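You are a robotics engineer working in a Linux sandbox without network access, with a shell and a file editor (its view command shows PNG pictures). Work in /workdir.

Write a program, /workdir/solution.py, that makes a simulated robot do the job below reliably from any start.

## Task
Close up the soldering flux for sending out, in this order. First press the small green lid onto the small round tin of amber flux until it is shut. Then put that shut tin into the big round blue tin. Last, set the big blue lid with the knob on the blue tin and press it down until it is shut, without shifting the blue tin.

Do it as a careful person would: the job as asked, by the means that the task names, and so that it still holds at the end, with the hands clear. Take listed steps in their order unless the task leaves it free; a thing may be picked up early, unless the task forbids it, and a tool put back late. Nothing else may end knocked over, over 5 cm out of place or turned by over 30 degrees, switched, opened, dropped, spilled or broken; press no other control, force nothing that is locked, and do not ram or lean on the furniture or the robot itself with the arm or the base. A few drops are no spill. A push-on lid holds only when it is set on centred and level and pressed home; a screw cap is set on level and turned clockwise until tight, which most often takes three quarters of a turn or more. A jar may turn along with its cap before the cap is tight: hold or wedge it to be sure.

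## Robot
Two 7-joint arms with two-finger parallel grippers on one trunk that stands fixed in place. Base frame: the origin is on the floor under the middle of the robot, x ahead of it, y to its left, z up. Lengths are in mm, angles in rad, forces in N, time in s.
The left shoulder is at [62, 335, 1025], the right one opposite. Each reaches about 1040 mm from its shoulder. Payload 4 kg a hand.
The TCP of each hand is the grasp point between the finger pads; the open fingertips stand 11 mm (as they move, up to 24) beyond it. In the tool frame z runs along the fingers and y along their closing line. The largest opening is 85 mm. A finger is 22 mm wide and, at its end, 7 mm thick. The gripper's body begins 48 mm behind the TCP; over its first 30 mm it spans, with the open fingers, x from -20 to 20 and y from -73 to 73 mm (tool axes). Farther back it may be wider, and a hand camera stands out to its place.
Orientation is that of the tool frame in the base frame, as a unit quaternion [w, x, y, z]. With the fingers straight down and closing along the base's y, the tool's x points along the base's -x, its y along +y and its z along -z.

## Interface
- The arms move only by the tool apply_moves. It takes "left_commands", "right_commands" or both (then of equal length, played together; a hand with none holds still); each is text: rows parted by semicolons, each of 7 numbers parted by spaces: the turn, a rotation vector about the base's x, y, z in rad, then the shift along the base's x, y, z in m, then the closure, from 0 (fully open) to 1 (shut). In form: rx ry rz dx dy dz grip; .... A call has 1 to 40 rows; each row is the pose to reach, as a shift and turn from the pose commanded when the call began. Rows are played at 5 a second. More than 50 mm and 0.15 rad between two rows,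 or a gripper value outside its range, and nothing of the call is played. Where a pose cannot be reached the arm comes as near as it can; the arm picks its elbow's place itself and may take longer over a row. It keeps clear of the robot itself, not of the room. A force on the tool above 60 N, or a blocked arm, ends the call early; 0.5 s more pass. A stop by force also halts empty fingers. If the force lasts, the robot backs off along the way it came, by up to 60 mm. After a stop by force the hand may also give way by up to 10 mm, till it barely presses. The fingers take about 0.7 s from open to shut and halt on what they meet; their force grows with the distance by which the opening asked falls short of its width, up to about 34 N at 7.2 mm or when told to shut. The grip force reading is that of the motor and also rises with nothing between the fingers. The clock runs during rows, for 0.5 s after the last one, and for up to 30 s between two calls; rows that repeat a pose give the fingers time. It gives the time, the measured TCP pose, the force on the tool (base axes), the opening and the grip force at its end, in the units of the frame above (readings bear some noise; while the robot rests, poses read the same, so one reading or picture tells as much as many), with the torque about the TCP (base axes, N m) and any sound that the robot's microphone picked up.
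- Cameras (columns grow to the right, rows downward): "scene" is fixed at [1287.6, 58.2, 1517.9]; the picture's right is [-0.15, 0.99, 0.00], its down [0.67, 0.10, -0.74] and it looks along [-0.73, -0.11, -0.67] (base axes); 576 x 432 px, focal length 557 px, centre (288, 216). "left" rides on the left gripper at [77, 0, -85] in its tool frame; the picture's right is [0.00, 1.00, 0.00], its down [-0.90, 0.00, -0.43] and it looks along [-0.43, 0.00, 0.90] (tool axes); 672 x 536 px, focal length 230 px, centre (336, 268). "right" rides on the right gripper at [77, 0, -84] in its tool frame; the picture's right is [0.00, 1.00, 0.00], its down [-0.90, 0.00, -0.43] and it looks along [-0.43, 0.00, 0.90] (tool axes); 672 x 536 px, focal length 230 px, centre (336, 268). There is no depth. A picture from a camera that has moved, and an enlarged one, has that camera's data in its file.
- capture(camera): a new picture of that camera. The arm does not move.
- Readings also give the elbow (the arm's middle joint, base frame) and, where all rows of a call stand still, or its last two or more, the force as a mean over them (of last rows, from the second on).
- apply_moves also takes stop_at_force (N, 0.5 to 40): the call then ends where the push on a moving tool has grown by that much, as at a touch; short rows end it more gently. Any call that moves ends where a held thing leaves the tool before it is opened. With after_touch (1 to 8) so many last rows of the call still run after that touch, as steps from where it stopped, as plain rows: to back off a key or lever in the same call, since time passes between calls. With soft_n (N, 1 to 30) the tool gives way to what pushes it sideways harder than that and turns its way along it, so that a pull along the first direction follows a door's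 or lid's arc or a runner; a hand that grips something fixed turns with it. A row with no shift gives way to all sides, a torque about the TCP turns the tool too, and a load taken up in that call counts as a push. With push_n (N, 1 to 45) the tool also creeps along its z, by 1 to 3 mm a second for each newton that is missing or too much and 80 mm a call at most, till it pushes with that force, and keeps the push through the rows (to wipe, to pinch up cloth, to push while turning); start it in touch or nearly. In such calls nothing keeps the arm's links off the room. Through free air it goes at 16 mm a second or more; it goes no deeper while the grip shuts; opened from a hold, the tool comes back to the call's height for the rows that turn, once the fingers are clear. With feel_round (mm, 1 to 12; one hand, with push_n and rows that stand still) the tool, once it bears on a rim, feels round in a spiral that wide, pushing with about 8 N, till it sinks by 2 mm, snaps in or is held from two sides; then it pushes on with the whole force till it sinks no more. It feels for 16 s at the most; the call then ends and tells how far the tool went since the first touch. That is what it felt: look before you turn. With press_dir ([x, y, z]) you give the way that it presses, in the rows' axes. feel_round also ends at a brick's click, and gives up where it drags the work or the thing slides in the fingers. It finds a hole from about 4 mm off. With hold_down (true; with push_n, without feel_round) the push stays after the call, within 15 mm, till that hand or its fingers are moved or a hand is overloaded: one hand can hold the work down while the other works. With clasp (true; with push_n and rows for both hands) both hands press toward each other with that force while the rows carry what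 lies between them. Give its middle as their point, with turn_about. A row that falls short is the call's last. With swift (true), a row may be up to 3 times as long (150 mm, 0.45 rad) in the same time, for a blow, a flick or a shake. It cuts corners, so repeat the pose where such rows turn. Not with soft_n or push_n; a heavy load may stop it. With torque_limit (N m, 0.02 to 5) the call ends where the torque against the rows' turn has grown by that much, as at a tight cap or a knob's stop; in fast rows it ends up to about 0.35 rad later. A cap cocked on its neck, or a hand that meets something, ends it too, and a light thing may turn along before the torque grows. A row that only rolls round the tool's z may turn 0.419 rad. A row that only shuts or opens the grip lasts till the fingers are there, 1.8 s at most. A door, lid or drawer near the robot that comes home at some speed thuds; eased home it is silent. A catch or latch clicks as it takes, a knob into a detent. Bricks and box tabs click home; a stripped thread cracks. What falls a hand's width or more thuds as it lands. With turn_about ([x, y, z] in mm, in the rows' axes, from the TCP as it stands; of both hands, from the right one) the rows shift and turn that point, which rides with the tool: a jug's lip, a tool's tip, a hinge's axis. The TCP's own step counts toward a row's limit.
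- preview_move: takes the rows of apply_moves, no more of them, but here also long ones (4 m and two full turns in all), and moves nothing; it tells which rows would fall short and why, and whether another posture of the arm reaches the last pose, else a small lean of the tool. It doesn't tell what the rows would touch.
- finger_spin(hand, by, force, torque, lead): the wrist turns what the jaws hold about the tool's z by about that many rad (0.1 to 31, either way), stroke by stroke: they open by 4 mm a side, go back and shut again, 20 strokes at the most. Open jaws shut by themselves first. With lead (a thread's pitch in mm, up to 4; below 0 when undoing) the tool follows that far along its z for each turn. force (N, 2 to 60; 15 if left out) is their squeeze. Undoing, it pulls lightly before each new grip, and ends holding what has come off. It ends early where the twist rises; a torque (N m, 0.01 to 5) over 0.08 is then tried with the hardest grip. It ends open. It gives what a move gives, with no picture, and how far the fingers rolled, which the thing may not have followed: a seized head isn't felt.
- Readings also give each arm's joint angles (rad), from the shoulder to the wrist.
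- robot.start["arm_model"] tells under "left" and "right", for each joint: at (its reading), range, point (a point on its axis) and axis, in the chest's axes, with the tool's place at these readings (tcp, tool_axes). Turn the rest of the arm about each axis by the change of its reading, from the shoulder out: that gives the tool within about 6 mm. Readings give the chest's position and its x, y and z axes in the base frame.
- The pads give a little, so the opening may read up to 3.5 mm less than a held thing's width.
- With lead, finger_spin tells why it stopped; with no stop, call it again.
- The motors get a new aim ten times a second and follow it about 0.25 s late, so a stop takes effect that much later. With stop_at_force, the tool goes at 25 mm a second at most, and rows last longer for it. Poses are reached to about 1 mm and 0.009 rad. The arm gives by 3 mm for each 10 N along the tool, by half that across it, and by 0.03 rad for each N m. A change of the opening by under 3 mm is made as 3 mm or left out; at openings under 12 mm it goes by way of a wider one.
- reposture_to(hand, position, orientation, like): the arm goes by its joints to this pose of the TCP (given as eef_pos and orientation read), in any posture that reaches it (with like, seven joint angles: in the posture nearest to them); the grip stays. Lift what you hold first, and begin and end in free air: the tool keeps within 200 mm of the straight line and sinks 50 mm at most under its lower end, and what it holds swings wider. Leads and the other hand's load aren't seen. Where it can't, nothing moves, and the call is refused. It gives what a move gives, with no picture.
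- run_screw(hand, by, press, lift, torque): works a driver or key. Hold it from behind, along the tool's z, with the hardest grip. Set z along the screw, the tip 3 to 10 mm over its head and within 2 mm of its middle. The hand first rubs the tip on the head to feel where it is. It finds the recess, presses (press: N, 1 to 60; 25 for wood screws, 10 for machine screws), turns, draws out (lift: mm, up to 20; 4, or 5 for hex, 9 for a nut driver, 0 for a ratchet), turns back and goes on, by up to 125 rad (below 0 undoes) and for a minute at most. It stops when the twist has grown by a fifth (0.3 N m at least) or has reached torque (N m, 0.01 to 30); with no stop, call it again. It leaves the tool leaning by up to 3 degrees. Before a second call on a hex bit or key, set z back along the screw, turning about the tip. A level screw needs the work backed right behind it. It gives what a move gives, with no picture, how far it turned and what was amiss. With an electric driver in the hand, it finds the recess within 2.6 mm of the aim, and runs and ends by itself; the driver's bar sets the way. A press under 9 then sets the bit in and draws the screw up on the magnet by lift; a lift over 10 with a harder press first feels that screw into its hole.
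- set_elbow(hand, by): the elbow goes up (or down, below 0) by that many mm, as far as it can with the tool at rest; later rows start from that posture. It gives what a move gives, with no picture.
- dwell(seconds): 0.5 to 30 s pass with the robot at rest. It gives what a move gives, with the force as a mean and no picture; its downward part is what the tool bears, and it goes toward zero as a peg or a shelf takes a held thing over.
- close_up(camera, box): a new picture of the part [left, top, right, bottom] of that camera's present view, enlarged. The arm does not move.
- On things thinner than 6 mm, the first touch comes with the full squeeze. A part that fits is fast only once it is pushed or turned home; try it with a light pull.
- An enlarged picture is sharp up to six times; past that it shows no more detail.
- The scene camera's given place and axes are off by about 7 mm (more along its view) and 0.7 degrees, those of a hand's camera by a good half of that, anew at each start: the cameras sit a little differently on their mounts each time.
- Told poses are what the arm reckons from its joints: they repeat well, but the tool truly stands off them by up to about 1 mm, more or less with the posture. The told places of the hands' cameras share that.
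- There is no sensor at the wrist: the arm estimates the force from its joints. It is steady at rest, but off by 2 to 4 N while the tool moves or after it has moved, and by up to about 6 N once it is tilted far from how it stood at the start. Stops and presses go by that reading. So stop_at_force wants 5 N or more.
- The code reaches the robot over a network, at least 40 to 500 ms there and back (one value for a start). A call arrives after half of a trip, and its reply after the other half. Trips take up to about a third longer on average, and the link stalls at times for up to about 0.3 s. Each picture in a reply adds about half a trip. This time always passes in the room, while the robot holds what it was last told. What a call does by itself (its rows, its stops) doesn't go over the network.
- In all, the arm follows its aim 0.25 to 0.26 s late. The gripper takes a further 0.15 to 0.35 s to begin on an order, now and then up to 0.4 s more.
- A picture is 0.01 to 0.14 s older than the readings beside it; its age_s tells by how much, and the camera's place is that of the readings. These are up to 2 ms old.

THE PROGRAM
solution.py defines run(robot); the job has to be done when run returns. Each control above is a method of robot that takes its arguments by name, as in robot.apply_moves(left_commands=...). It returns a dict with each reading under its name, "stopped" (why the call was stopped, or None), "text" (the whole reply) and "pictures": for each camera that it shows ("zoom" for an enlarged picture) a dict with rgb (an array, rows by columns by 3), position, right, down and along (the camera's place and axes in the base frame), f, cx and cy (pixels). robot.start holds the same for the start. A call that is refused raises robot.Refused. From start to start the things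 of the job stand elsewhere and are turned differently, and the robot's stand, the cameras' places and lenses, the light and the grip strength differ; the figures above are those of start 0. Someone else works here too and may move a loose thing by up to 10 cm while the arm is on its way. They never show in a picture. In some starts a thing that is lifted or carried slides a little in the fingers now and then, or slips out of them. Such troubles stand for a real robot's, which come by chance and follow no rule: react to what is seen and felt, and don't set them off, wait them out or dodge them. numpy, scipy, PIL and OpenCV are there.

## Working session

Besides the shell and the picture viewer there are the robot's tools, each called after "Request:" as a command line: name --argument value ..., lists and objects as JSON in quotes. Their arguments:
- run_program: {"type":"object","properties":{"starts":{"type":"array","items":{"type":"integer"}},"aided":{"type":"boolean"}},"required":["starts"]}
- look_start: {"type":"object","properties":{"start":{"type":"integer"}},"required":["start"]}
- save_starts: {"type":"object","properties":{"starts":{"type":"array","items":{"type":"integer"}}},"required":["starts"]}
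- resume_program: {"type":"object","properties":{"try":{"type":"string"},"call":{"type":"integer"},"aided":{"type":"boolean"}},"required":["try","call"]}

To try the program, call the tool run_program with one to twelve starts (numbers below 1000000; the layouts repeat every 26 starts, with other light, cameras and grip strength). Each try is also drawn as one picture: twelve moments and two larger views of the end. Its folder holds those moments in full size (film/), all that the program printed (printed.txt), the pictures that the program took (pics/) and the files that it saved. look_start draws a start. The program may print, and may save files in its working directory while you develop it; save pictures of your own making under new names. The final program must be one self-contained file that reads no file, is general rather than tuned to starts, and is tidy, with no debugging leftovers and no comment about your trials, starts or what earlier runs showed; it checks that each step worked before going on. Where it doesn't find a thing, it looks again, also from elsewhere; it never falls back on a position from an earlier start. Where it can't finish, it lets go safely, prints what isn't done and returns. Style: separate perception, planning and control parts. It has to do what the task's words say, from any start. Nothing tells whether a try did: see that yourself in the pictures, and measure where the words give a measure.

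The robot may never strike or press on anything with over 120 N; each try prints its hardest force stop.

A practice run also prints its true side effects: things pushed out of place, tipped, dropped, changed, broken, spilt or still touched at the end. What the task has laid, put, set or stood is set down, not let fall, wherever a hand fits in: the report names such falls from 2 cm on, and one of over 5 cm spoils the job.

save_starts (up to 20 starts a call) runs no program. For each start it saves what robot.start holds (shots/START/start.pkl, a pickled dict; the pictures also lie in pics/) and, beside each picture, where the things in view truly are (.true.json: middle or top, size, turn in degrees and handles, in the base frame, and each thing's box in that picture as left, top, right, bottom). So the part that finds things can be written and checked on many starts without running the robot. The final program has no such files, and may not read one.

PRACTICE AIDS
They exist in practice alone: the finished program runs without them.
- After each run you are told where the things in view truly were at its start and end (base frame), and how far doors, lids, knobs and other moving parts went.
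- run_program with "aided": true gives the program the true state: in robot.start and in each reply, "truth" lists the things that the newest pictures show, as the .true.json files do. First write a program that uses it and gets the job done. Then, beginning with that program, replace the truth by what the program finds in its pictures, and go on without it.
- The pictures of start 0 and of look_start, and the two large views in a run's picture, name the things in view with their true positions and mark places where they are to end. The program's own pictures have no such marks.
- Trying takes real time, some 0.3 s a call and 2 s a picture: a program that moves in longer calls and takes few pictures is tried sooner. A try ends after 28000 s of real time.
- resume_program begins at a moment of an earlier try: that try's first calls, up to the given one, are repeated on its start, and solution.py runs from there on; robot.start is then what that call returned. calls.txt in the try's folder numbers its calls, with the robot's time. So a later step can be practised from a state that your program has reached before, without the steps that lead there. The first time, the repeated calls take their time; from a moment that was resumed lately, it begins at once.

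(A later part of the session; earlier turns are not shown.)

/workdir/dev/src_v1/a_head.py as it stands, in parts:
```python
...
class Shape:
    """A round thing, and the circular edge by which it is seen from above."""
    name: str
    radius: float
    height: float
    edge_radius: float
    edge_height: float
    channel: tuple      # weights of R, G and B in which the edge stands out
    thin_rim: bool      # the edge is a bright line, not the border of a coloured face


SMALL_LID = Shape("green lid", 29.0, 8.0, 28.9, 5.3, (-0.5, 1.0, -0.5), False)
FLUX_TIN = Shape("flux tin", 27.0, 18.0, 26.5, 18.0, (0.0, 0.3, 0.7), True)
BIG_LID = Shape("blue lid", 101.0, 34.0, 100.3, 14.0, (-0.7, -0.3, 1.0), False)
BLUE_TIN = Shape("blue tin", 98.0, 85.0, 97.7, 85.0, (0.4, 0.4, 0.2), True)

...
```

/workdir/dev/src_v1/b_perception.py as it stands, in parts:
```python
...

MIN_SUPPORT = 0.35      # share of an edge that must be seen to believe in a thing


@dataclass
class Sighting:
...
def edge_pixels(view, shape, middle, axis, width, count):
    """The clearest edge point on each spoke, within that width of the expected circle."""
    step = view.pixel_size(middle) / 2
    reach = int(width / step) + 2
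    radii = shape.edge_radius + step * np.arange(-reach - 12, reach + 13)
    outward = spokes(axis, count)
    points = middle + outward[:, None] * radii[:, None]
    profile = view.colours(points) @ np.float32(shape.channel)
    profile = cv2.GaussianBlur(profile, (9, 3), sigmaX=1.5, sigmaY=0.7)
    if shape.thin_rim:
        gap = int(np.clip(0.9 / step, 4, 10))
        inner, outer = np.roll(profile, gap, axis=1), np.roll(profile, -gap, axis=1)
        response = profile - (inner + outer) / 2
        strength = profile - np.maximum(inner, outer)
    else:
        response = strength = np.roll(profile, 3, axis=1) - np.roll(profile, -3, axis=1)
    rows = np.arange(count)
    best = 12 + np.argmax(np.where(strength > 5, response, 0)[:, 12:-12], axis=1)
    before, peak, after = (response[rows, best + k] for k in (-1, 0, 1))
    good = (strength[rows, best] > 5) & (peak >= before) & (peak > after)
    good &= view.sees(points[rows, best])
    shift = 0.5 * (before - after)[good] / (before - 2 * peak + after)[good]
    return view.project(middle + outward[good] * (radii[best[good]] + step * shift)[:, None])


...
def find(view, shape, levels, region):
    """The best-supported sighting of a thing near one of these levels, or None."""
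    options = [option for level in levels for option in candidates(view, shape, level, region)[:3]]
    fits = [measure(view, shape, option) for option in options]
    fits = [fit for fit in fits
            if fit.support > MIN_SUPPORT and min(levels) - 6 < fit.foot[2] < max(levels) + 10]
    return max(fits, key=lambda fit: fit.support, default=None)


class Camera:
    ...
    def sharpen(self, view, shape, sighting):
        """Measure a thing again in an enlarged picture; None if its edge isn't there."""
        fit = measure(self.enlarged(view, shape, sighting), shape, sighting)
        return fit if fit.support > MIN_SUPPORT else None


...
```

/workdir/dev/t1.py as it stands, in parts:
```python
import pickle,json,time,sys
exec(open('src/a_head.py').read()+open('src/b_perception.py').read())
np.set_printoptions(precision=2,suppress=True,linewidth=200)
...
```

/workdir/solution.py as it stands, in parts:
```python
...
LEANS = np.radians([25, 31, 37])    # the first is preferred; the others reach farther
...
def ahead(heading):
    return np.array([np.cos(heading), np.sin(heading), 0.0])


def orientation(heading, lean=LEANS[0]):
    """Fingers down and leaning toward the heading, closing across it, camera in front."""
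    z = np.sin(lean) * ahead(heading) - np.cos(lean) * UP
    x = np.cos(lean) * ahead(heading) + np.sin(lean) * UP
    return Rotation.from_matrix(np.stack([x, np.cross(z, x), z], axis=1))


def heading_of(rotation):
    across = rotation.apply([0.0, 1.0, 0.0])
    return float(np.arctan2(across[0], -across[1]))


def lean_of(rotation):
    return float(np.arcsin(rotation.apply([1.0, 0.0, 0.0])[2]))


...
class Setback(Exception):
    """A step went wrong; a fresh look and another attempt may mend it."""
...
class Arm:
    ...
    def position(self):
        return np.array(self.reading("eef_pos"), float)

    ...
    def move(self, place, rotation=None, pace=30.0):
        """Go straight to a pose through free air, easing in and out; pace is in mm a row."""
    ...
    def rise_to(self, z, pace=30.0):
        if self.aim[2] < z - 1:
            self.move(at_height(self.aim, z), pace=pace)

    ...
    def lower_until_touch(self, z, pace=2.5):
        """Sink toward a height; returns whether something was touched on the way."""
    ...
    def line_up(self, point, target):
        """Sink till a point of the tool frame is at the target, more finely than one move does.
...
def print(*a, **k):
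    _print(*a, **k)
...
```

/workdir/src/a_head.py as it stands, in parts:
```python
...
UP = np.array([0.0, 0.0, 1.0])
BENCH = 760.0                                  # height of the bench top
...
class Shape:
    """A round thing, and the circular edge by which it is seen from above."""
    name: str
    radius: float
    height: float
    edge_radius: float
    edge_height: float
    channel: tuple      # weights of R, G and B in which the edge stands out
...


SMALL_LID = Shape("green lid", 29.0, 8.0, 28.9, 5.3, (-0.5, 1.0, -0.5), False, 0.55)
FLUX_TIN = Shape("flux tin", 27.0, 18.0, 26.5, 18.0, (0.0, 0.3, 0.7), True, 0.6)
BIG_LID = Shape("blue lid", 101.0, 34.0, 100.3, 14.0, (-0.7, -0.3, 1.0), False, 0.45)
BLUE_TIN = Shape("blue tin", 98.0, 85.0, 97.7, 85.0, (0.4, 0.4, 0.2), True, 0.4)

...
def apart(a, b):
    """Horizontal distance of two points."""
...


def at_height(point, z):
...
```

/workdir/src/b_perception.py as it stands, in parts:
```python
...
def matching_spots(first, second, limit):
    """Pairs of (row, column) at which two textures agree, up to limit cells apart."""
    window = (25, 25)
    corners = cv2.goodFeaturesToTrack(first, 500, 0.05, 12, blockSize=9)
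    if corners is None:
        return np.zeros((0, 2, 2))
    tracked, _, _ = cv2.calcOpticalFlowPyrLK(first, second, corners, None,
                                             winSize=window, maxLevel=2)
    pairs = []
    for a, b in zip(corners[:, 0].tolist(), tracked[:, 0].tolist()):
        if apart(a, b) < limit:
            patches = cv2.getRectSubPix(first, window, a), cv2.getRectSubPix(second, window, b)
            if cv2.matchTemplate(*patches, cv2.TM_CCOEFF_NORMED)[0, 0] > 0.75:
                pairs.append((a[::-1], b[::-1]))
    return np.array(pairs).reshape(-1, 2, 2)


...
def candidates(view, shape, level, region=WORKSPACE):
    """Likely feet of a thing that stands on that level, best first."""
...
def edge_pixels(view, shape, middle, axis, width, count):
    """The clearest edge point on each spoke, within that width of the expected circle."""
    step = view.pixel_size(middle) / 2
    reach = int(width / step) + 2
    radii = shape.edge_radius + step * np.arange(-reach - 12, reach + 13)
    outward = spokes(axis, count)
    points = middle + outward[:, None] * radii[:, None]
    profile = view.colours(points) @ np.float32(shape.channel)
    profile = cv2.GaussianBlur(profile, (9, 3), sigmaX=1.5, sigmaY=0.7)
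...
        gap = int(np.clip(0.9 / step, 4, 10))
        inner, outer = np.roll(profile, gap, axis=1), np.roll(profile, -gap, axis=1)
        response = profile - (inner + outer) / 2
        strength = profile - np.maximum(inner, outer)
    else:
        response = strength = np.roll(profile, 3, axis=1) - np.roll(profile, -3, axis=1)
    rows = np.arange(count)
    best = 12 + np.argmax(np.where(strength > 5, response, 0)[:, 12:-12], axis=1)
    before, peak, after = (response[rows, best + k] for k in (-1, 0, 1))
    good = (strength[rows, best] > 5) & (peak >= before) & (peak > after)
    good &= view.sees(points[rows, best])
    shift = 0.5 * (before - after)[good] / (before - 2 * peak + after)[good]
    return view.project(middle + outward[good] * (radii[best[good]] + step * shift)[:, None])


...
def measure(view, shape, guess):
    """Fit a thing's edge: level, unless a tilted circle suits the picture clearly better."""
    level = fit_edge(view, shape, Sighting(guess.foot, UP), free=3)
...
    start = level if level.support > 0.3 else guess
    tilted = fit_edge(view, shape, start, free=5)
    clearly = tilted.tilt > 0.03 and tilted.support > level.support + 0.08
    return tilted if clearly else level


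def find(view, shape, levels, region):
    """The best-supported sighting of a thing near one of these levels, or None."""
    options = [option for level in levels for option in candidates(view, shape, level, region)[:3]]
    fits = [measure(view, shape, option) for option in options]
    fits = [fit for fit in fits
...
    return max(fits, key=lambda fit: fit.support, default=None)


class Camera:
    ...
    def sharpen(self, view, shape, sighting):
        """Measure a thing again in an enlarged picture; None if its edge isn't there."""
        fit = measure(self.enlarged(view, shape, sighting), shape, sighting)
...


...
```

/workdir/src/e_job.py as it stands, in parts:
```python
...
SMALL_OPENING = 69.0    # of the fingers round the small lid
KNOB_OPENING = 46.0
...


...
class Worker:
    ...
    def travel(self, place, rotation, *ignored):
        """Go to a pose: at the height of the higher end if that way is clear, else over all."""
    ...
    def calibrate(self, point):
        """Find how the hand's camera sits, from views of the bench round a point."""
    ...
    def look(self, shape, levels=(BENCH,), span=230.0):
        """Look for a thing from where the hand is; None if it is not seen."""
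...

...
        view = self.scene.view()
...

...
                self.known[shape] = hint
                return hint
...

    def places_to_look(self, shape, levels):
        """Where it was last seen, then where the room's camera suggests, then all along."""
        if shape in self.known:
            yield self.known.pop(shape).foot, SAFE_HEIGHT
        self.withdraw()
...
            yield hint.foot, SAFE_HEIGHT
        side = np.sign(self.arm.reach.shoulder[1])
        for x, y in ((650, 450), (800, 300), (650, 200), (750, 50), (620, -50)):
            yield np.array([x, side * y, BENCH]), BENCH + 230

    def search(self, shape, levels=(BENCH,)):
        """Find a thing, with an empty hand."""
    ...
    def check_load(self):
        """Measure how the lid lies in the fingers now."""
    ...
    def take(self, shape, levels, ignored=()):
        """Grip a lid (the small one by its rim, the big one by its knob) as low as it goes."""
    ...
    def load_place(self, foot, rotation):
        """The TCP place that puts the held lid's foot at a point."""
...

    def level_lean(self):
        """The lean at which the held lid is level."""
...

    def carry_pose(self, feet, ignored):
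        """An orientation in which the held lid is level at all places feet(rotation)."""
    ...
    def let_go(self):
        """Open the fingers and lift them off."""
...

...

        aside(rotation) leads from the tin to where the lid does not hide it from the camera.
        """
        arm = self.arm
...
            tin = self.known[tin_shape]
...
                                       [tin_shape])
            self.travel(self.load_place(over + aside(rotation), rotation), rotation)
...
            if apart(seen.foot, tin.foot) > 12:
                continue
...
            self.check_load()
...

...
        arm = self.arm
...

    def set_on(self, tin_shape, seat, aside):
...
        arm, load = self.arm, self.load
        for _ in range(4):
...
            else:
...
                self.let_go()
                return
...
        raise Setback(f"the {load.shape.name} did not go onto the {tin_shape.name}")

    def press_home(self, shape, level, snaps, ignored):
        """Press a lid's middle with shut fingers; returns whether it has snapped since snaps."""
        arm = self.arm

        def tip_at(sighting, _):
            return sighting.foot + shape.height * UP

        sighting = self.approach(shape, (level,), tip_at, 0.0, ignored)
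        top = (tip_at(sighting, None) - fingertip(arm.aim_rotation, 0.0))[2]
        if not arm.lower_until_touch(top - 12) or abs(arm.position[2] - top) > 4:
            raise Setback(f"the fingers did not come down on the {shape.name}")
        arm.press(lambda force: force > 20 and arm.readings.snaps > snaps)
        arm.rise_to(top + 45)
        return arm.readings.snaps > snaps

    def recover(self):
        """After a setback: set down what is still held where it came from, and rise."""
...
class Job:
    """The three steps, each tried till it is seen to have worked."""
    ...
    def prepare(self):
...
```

View /workdir/dev/o.png

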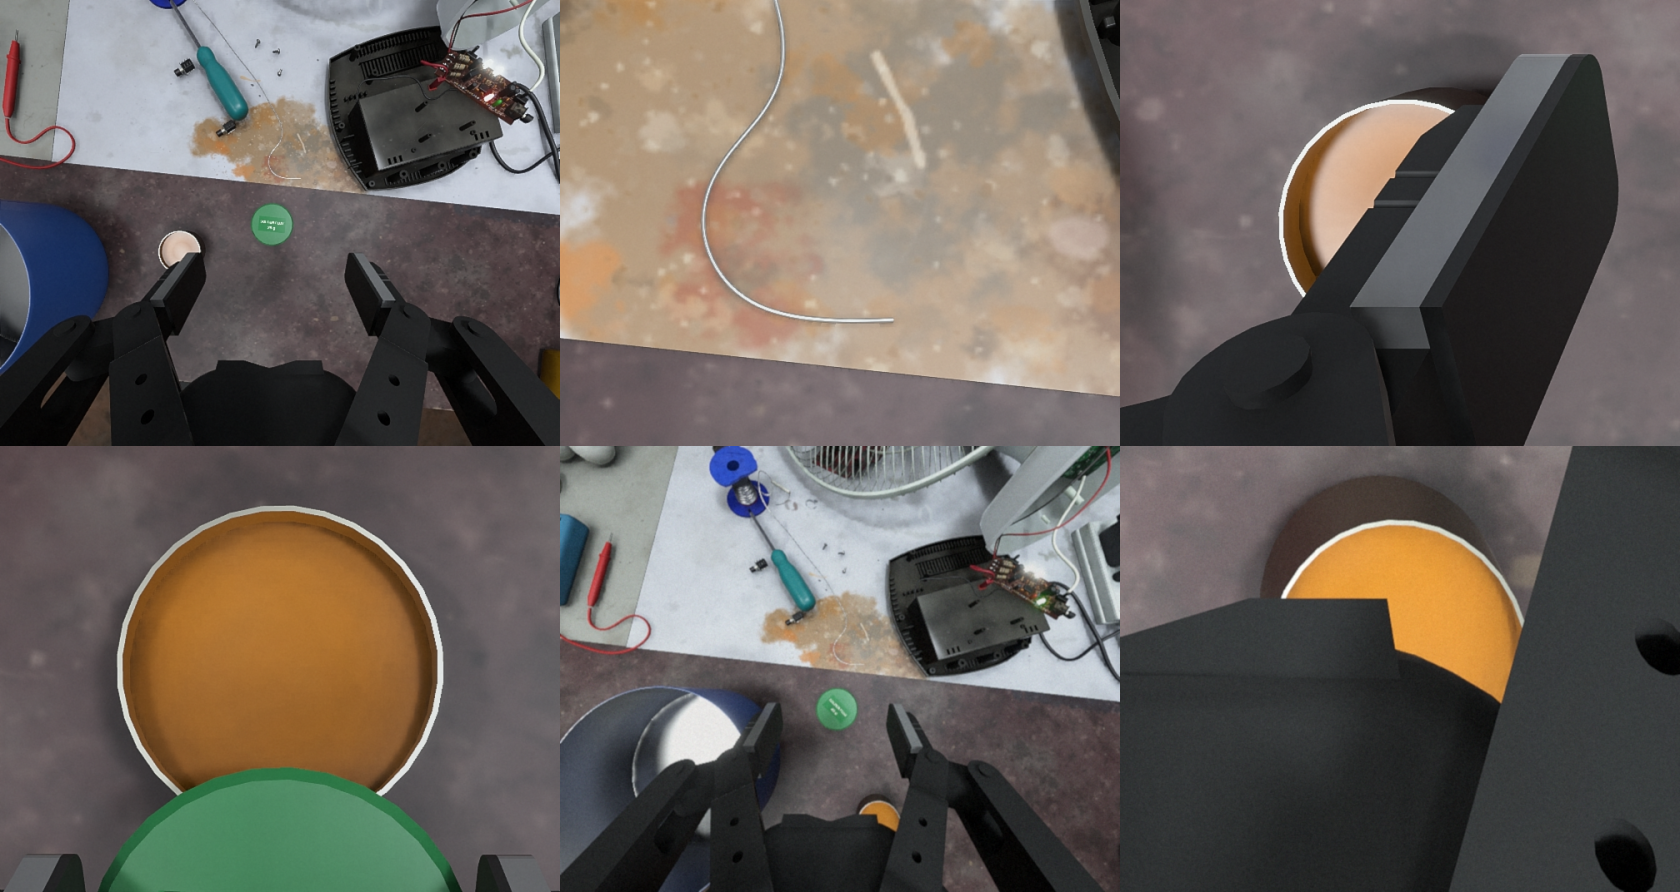

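```bash
cd /workdir && cp -r src dev/src_v1 && python3 - <<'EOF'
p='src/a_head.py'; s=open(p).read()
s=s.replace('''    thin_rim: bool      # the edge is a bright line, not the border of a coloured face
''','''    is_tin: bool        # stands level, and its edge is a bright line, not a coloured face's border
    support: float      # share of the edge that must be seen to believe in the thing
''')
s=s.replace("(-0.5, 1.0, -0.5), False)","(-0.5, 1.0, -0.5), False, 0.55)").replace("(0.0, 0.3, 0.7), True)","(0.0, 0.3, 0.7), True, 0.6)")
s=s.replace("(-0.7, -0.3, 1.0), False)","(-0.7, -0.3, 1.0), False, 0.45)").replace("(0.4, 0.4, 0.2), True)","(0.4, 0.4, 0.2), True, 0.4)")
open(p,'w').write(s)

p='src/b_perception.py'; s=open(p).read()
s=s.replace('''MIN_SUPPORT = 0.35      # share of an edge that must be seen to believe in a thing


''','')
s=s.replace("shape.thin_rim","shape.is_tin")
s=s.replace('''    start = level if level.support > 0.3 else guess
''','''    if shape.is_tin:
        return level
    start = level if level.support > 0.3 else guess
''')
s=s.replace('''            if fit.support > MIN_SUPPORT and min(levels) - 6 < fit.foot[2] < max(levels) + 10]''',
'''            if fit.support > shape.support and min(levels) - 20 < fit.foot[2] < max(levels) + 20]''')
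s=s.replace("return fit if fit.support > MIN_SUPPORT else None","return fit if fit.support > shape.support else None")
open(p,'w').write(s)

p='src/e_job.py'; s=open(p).read()
old=s[s.index("    def set_on(self, tin_shape"):s.index("    def press_home(")]
new='''    def hold_over(self, tin_shape, aside):
        """Bring the held lid level over its tin; returns the middle of the tin's rim.

        aside(rotation) leads from the tin to where the lid does not hide it from the camera.
        """
        arm = self.arm
        for _ in range(6):
            tin = self.known[tin_shape]
            over = at_height(tin.foot, BENCH + tin_shape.height + HEADROOM)
            rotation = self.carry_pose(lambda rotation: [over - 20 * UP, over + aside(rotation)],
                                       [tin_shape])
            self.travel(self.load_place(over + aside(rotation), rotation), rotation)
            seen = self.look(tin_shape) or self.glimpse(tin_shape)
            if seen is tin or apart(seen.foot, tin.foot) > 12:
                continue
            arm.move(self.load_place(at_height(seen.foot, over[2]), rotation), pace=18.0)
            self.check_load()
            if abs(self.level_lean() - lean_of(rotation)) < 0.04:
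                return seen.foot + tin_shape.height * UP
        raise Setback(f"the {self.load.shape.name} could not be brought over the {tin_shape.name}")

    def hook_over(self, rim):
        """Dip the lid's near edge behind the rim, slide it up to the tin, and level it there."""
        arm = self.arm
        level = arm.aim_rotation
        forward = ahead(heading_of(level))
        dipped = orientation(heading_of(level), lean_of(level) + HOOK_DIP)
        for along, above, rotation in ((-3.5, HEADROOM, dipped), (-3.5, 1.2, dipped),
                                       (2.0, 1.2, dipped), (2.5, -2.5, level)):
            foot = rim + along * forward + above * UP
            arm.move(self.load_place(foot, rotation), rotation, pace=6.0)

    def set_on(self, tin_shape, seat, aside):
        """Set the held lid on its tin, centred and level, and let go."""
        arm, load = self.arm, self.load
        for _ in range(4):
            rim = self.hold_over(tin_shape, aside)
            seated = self.load_place(rim + (seat - tin_shape.height) * UP, arm.aim_rotation)[2]
            if tin_shape is FLUX_TIN:
                self.hook_over(rim)
            else:
                arm.line_up(load.foot, rim + 2.5 * UP)
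            if arm.lower_until_touch(seated - 10, pace=1.2) and abs(arm.position[2] - seated) < 2.5:
                self.let_go()
                return
            arm.rise_to(arm.aim[2] + HEADROOM + 3, pace=10.0)
        raise Setback(f"the {load.shape.name} did not go onto the {tin_shape.name}")

'''
s=s.replace(old,new)
s=s.replace('''KNOB_OPENING = 46.0
''','''KNOB_OPENING = 46.0
HEADROOM = 9.0          # of a carried lid over its tin's rim
HOOK_DIP = np.radians(9)
''')
s=s.replace('''    def places_to_look(self''','''    def hints(self, shape, levels):
        """Where the room's camera suggests that a thing is, likeliest first."""
        view = self.scene.view()
        found = [hint for level in levels for hint in candidates(view, shape, level)[:2]]
        return sorted(found, key=lambda hint: -hint.support)[:3]

    def glimpse(self, shape):
        """Roughly where a tin has gone that is no longer in its place."""
        for hint in self.hints(shape, (BENCH,)):
            if 12 < apart(hint.foot, self.known[shape].foot) < 140:
                self.known[shape] = hint
                return hint
        raise Setback(f"the {shape.name} is no longer where it was")

    def places_to_look(self''')
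s=s.replace('''        view = self.scene.view()
        hints = [hint for level in levels for hint in candidates(view, shape, level)[:2]]
        for hint in sorted(hints, key=lambda hint: -hint.support)[:3]:
''','''        for hint in self.hints(shape, levels):
''')
s=s.replace("if seen is tin or apart","if apart")
open(p,'w').write(s)
EOF
cat > dev/exp_hook.py <<'EOF'

def _experiment(self):
    self.prepare()
    middle = self.known[BLUE_TIN].foot
    hand = self.right; arm = hand.arm
    hand.calibrate(middle - [0, 260, 0])
    hand.search(FLUX_TIN)
    hand.take(SMALL_LID, (BENCH,))
    aside = lambda rotation: -45 * ahead(heading_of(rotation))
    plan = [('hook', dx, dy) for dx, dy in ((0,0),(1.5,0),(-1.5,0),(0,1),(0,-1),(0,1.8),(0,-1.8),(2.5,0),(-2.5,0),(0,2.6),(0,-2.6))]
    plan += [('plain', dx, dy) for dx, dy in ((0,0),(0.6,0),(-0.6,0),(0,0.6),(0,-0.6),(1.2,0),(-1.2,0),(0,1.2),(0,-1.2))]
    for kind, dx, dy in plan:
        if abs(hand.level_lean() - LEANS[0]) > 0.1:
            hand.recover(); hand.take(SMALL_LID, (BENCH,))
        rim = hand.hold_over(FLUX_TIN, aside)
        f = ahead(heading_of(arm.aim_rotation)); r0 = rim.copy()
        rim = rim + dx * f + dy * np.cross(UP, f)
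        seated = hand.load_place(rim - 5 * UP, arm.aim_rotation)[2]
        if kind == 'hook': hand.hook_over(rim)
        else: arm.line_up(hand.load.foot, rim + 2.5 * UP)
        t = arm.lower_until_touch(seated - 10, pace=1.2)
        print(kind, dx, dy, 'dz %.1f' % (arm.position[2] - seated), 'tin', r0.round(1), 'lean %.1f' % np.degrees(hand.level_lean()))
        arm.rise_to(arm.aim[2] + HEADROOM + 5, pace=10.0)
    hand.recover()
Job.run = _experiment
EOF
dev/build.sh; cat dev/exp_hook.py >> solution.py
```

```text
1103 solution.py
```

Request:
run_program --starts '[1,5]' --aided true

```text
start 1: the program ran to its end; ended at 309 s after 171 calls; force stops 0; side effects: flux lid is still touched; picture: runs/011_start1/film.png
truly, at the start (base frame, mm): flux tin middle [700.0, -266.0, 769.0], turned 166.0 degrees; spares tin middle [742.0, -35.0, 802.0], turned 162.0 degrees; lid middle [740.0, 350.0, 777.0], turned -90.0 degrees
truly, at the end (base frame, mm): flux tin middle [684.0, -264.0, 785.0], turned 166.0 degrees; spares tin middle [742.0, -35.0, 802.0], turned 162.0 degrees; lid middle [740.0, 350.0, 777.0], turned -90.0 degrees; flux tin lid middle [684.0, -264.0, 792.0], turned -143.0 degrees; new power switch middle [957.0, -128.0, 766.0], turned 130.0 degrees; fan bottom plate middle [1004.0, -364.0, 787.0], turned -68.0 degrees; black battery wire middle [1011.0, -339.0, 796.0]; torch charging plug middle [688.0, -601.0, 797.0], turned -90.0 degrees; yellow torch middle [649.0, -605.0, 775.0], turned -90.0 degrees; torch slider middle [631.0, -605.0, 792.0], slid to 0.0 (shut 0.0, open 7.0); teal cross screwdriver middle [1043.0, -88.0, 774.0], turned 38.0 degrees; six volt battery middle [915.0, 495.0, 813.0],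 turned -93.0 degrees; fan control board middle [1019.0, -429.0, 807.0], turned -118.0 degrees; solder wire middle [1048.0, -125.0, 767.0]; black meter lead middle [925.0, 333.0, 763.0]; new power switch button middle [1024.0, -50.0, 765.0], slid to -0.0 (shut 0.0, open 3.0)
truly, parts that move: torch slider slides from 0 (shut) to 7 (open) mm: 0 at the start, 0 to 0 on the way, 0 at the end; soldering iron switch turns from -12 (shut) to 12 (open) degrees: -12 at the start, -12 to -12 on the way, -12 at the end; power strip switch turns from -12 (shut) to 12 (open) degrees: 12 at the start, 12 to 12 on the way, 12 at the end; new power switch button slides from 0 (shut) to 3 (open) mm: -0 at the start, -0 to -0 on the way, -0 at the end; worn power switch button slides from 0 (shut) to 3 (open) mm: -0 at the start, -0 to -0 on the way, -0 at the end; fan speed slider slides from 0 (shut) to 5 (open) mm: 0 at the start, 0 to 0 on the way, 0 at the end; night lamp slider slides from 0 (shut) to 5 (open) mm: 0 at the start, 0 to 0 on the way, 0 at the end
hook 0 0 dz 1.8 tin [ 699.5 -265.7  778.4] lean 25.3
hook 1.5 0 dz 0.4 tin [ 702.7 -264.8  778.6] lean 25.5
hook -1.5 0 dz 0.4 tin [ 706.4 -264.3  778.4] lean 25.4
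hook 0 1 dz -0.1 tin [ 707.5 -263.4  778.6] lean 25.6
hook 0 -1 dz 0.5 tin [ 710.2 -261.8  778.3] lean 25.8
hook 0 1.8 dz 0.1 tin [ 713.3 -262.5  778.7] lean 25.8
hook 0 -1.8 dz 0.5 tin [ 716.2 -260.3  778.7] lean 25.7
hook 2.5 0 dz -0.1 tin [ 719.4 -261.8  778.4] lean 25.6
hook -2.5 0 dz 0.8 tin [ 724.7 -261.5  778.6] lean 25.8
hook 0 2.6 dz 0.1 tin [ 725.4 -261.4  778.3] lean 25.8
hook 0 -2.6 dz -1.3 tin [ 727.6 -258.6  778.5] lean 25.7
Gave up: the flux tin is no longer where it was.
Not done: shutting the flux tin, putting it into the blue tin, shutting the blue tin.

start 5: the program ran to its end; ended at 487 s after 340 calls; force stops 0; side effects: none; picture: runs/011_start5/film.png
truly, at the start (base frame, mm): flux tin middle [811.0, -357.0, 769.0], turned -74.0 degrees; spares tin middle [759.0, 33.0, 802.0], turned 96.0 degrees; lid middle [790.0, 300.0, 777.0], turned -90.0 degrees
truly, at the end (base frame, mm): flux tin middle [842.0, -358.0, 769.0], turned -76.0 degrees; spares tin middle [759.0, 33.0, 802.0], turned 96.0 degrees; lid middle [790.0, 300.0, 777.0], turned -90.0 degrees; flux tin lid middle [880.0, -250.0, 764.0], turned -92.0 degrees; new power switch button middle [996.0, -165.0, 765.0], slid to -0.0 (shut 0.0, open 3.0); new power switch middle [1007.0, -177.0, 766.0], turned 130.0 degrees; teal cross screwdriver middle [1093.0, -138.0, 774.0], turned 38.0 degrees; black battery wire middle [1061.0, -388.0, 796.0]; case screw middle [1091.0, -239.0, 763.0], turned -15.0 degrees; fan bottom plate middle [1054.0, -414.0, 787.0], turned -68.0 degrees; red battery wire middle [1073.0, -410.0, 815.0]; red battery connector middle [1061.0, -422.0, 807.0], turned -68.0 degrees; solder wire middle [1098.0, -175.0, 767.0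]; case screw middle [1118.0, -230.0, 763.0], turned 95.0 degrees; new power switch button middle [1074.0, -99.0, 765.0], slid to -0.0 (shut 0.0, open 3.0); new power switch middle [1084.0, -112.0, 766.0], turned 130.0 degrees
truly, parts that move: torch slider slides from 0 (shut) to 7 (open) mm: 0 at the start, 0 to 0 on the way, 0 at the end; soldering iron switch turns from -12 (shut) to 12 (open) degrees: -12 at the start, -12 to -12 on the way, -12 at the end; power strip switch turns from -12 (shut) to 12 (open) degrees: 12 at the start, 12 to 12 on the way, 12 at the end; new power switch button slides from 0 (shut) to 3 (open) mm: -0 at the start, -0 to -0 on the way, -0 at the end; worn power switch button slides from 0 (shut) to 3 (open) mm: -0 at the start, -0 to -0 on the way, -0 at the end
hook 0 0 dz -0.2 tin [ 811.7 -357.   779.5] lean 25.0
hook 1.5 0 dz 0.8 tin [ 814.5 -356.   779.7] lean 25.0
hook -1.5 0 dz -0.4 tin [ 818.6 -356.3  779.8] lean 25.1
hook 0 1 dz -0.1 tin [ 819.6 -356.   779.6] lean 25.1
hook 0 -1 dz 0.3 tin [ 822.4 -355.8  779.6] lean 25.0
hook 0 1.8 dz 0.1 tin [ 825.1 -357.2  779.8] lean 25.1
hook 0 -1.8 dz 0.8 tin [ 827.5 -355.2  779.6] lean 25.0
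hook 2.5 0 dz 0.5 tin [ 829.3 -357.6  779.5] lean 24.8
hook -2.5 0 dz 0.3 tin [ 834.6 -357.1  779.5] lean 24.8
hook 0 2.6 dz 4.8 tin [ 835.1 -356.8  779.6] lean 24.8
hook 0 -2.6 dz 2.9 tin [ 839.6 -356.   779.7] lean 25.0
plain 0 0 dz 5.2 tin [ 843.5 -358.9  779.4] lean 19.3
plain 0.6 0 dz 5.5 tin [ 843.4 -358.9  779.6] lean 19.3
plain -0.6 0 dz 1.6 tin [ 843.4 -359.   779.8] lean 19.3
plain 0 0.6 dz 4.6 tin [ 842.8 -358.6  779.6] lean 25.5
plain 0 -0.6 dz 0.4 tin [ 843.2 -358.3  779.6] lean 25.5
plain 1.2 0 dz 4.3 tin [ 843.1 -358.8  779.6] lean 25.7
plain -1.2 0 dz 5.1 tin [ 843.3 -358.8  779.6] lean 25.7
plain 0 1.2 dz 5.2 tin [ 842.4 -358.8  779.5] lean 25.7
plain 0 -1.2 dz 6.0 tin [ 842.1 -357.9  779.7] lean 25.7
Not done: shutting the flux tin, putting it into the blue tin, shutting the blue tin.
```

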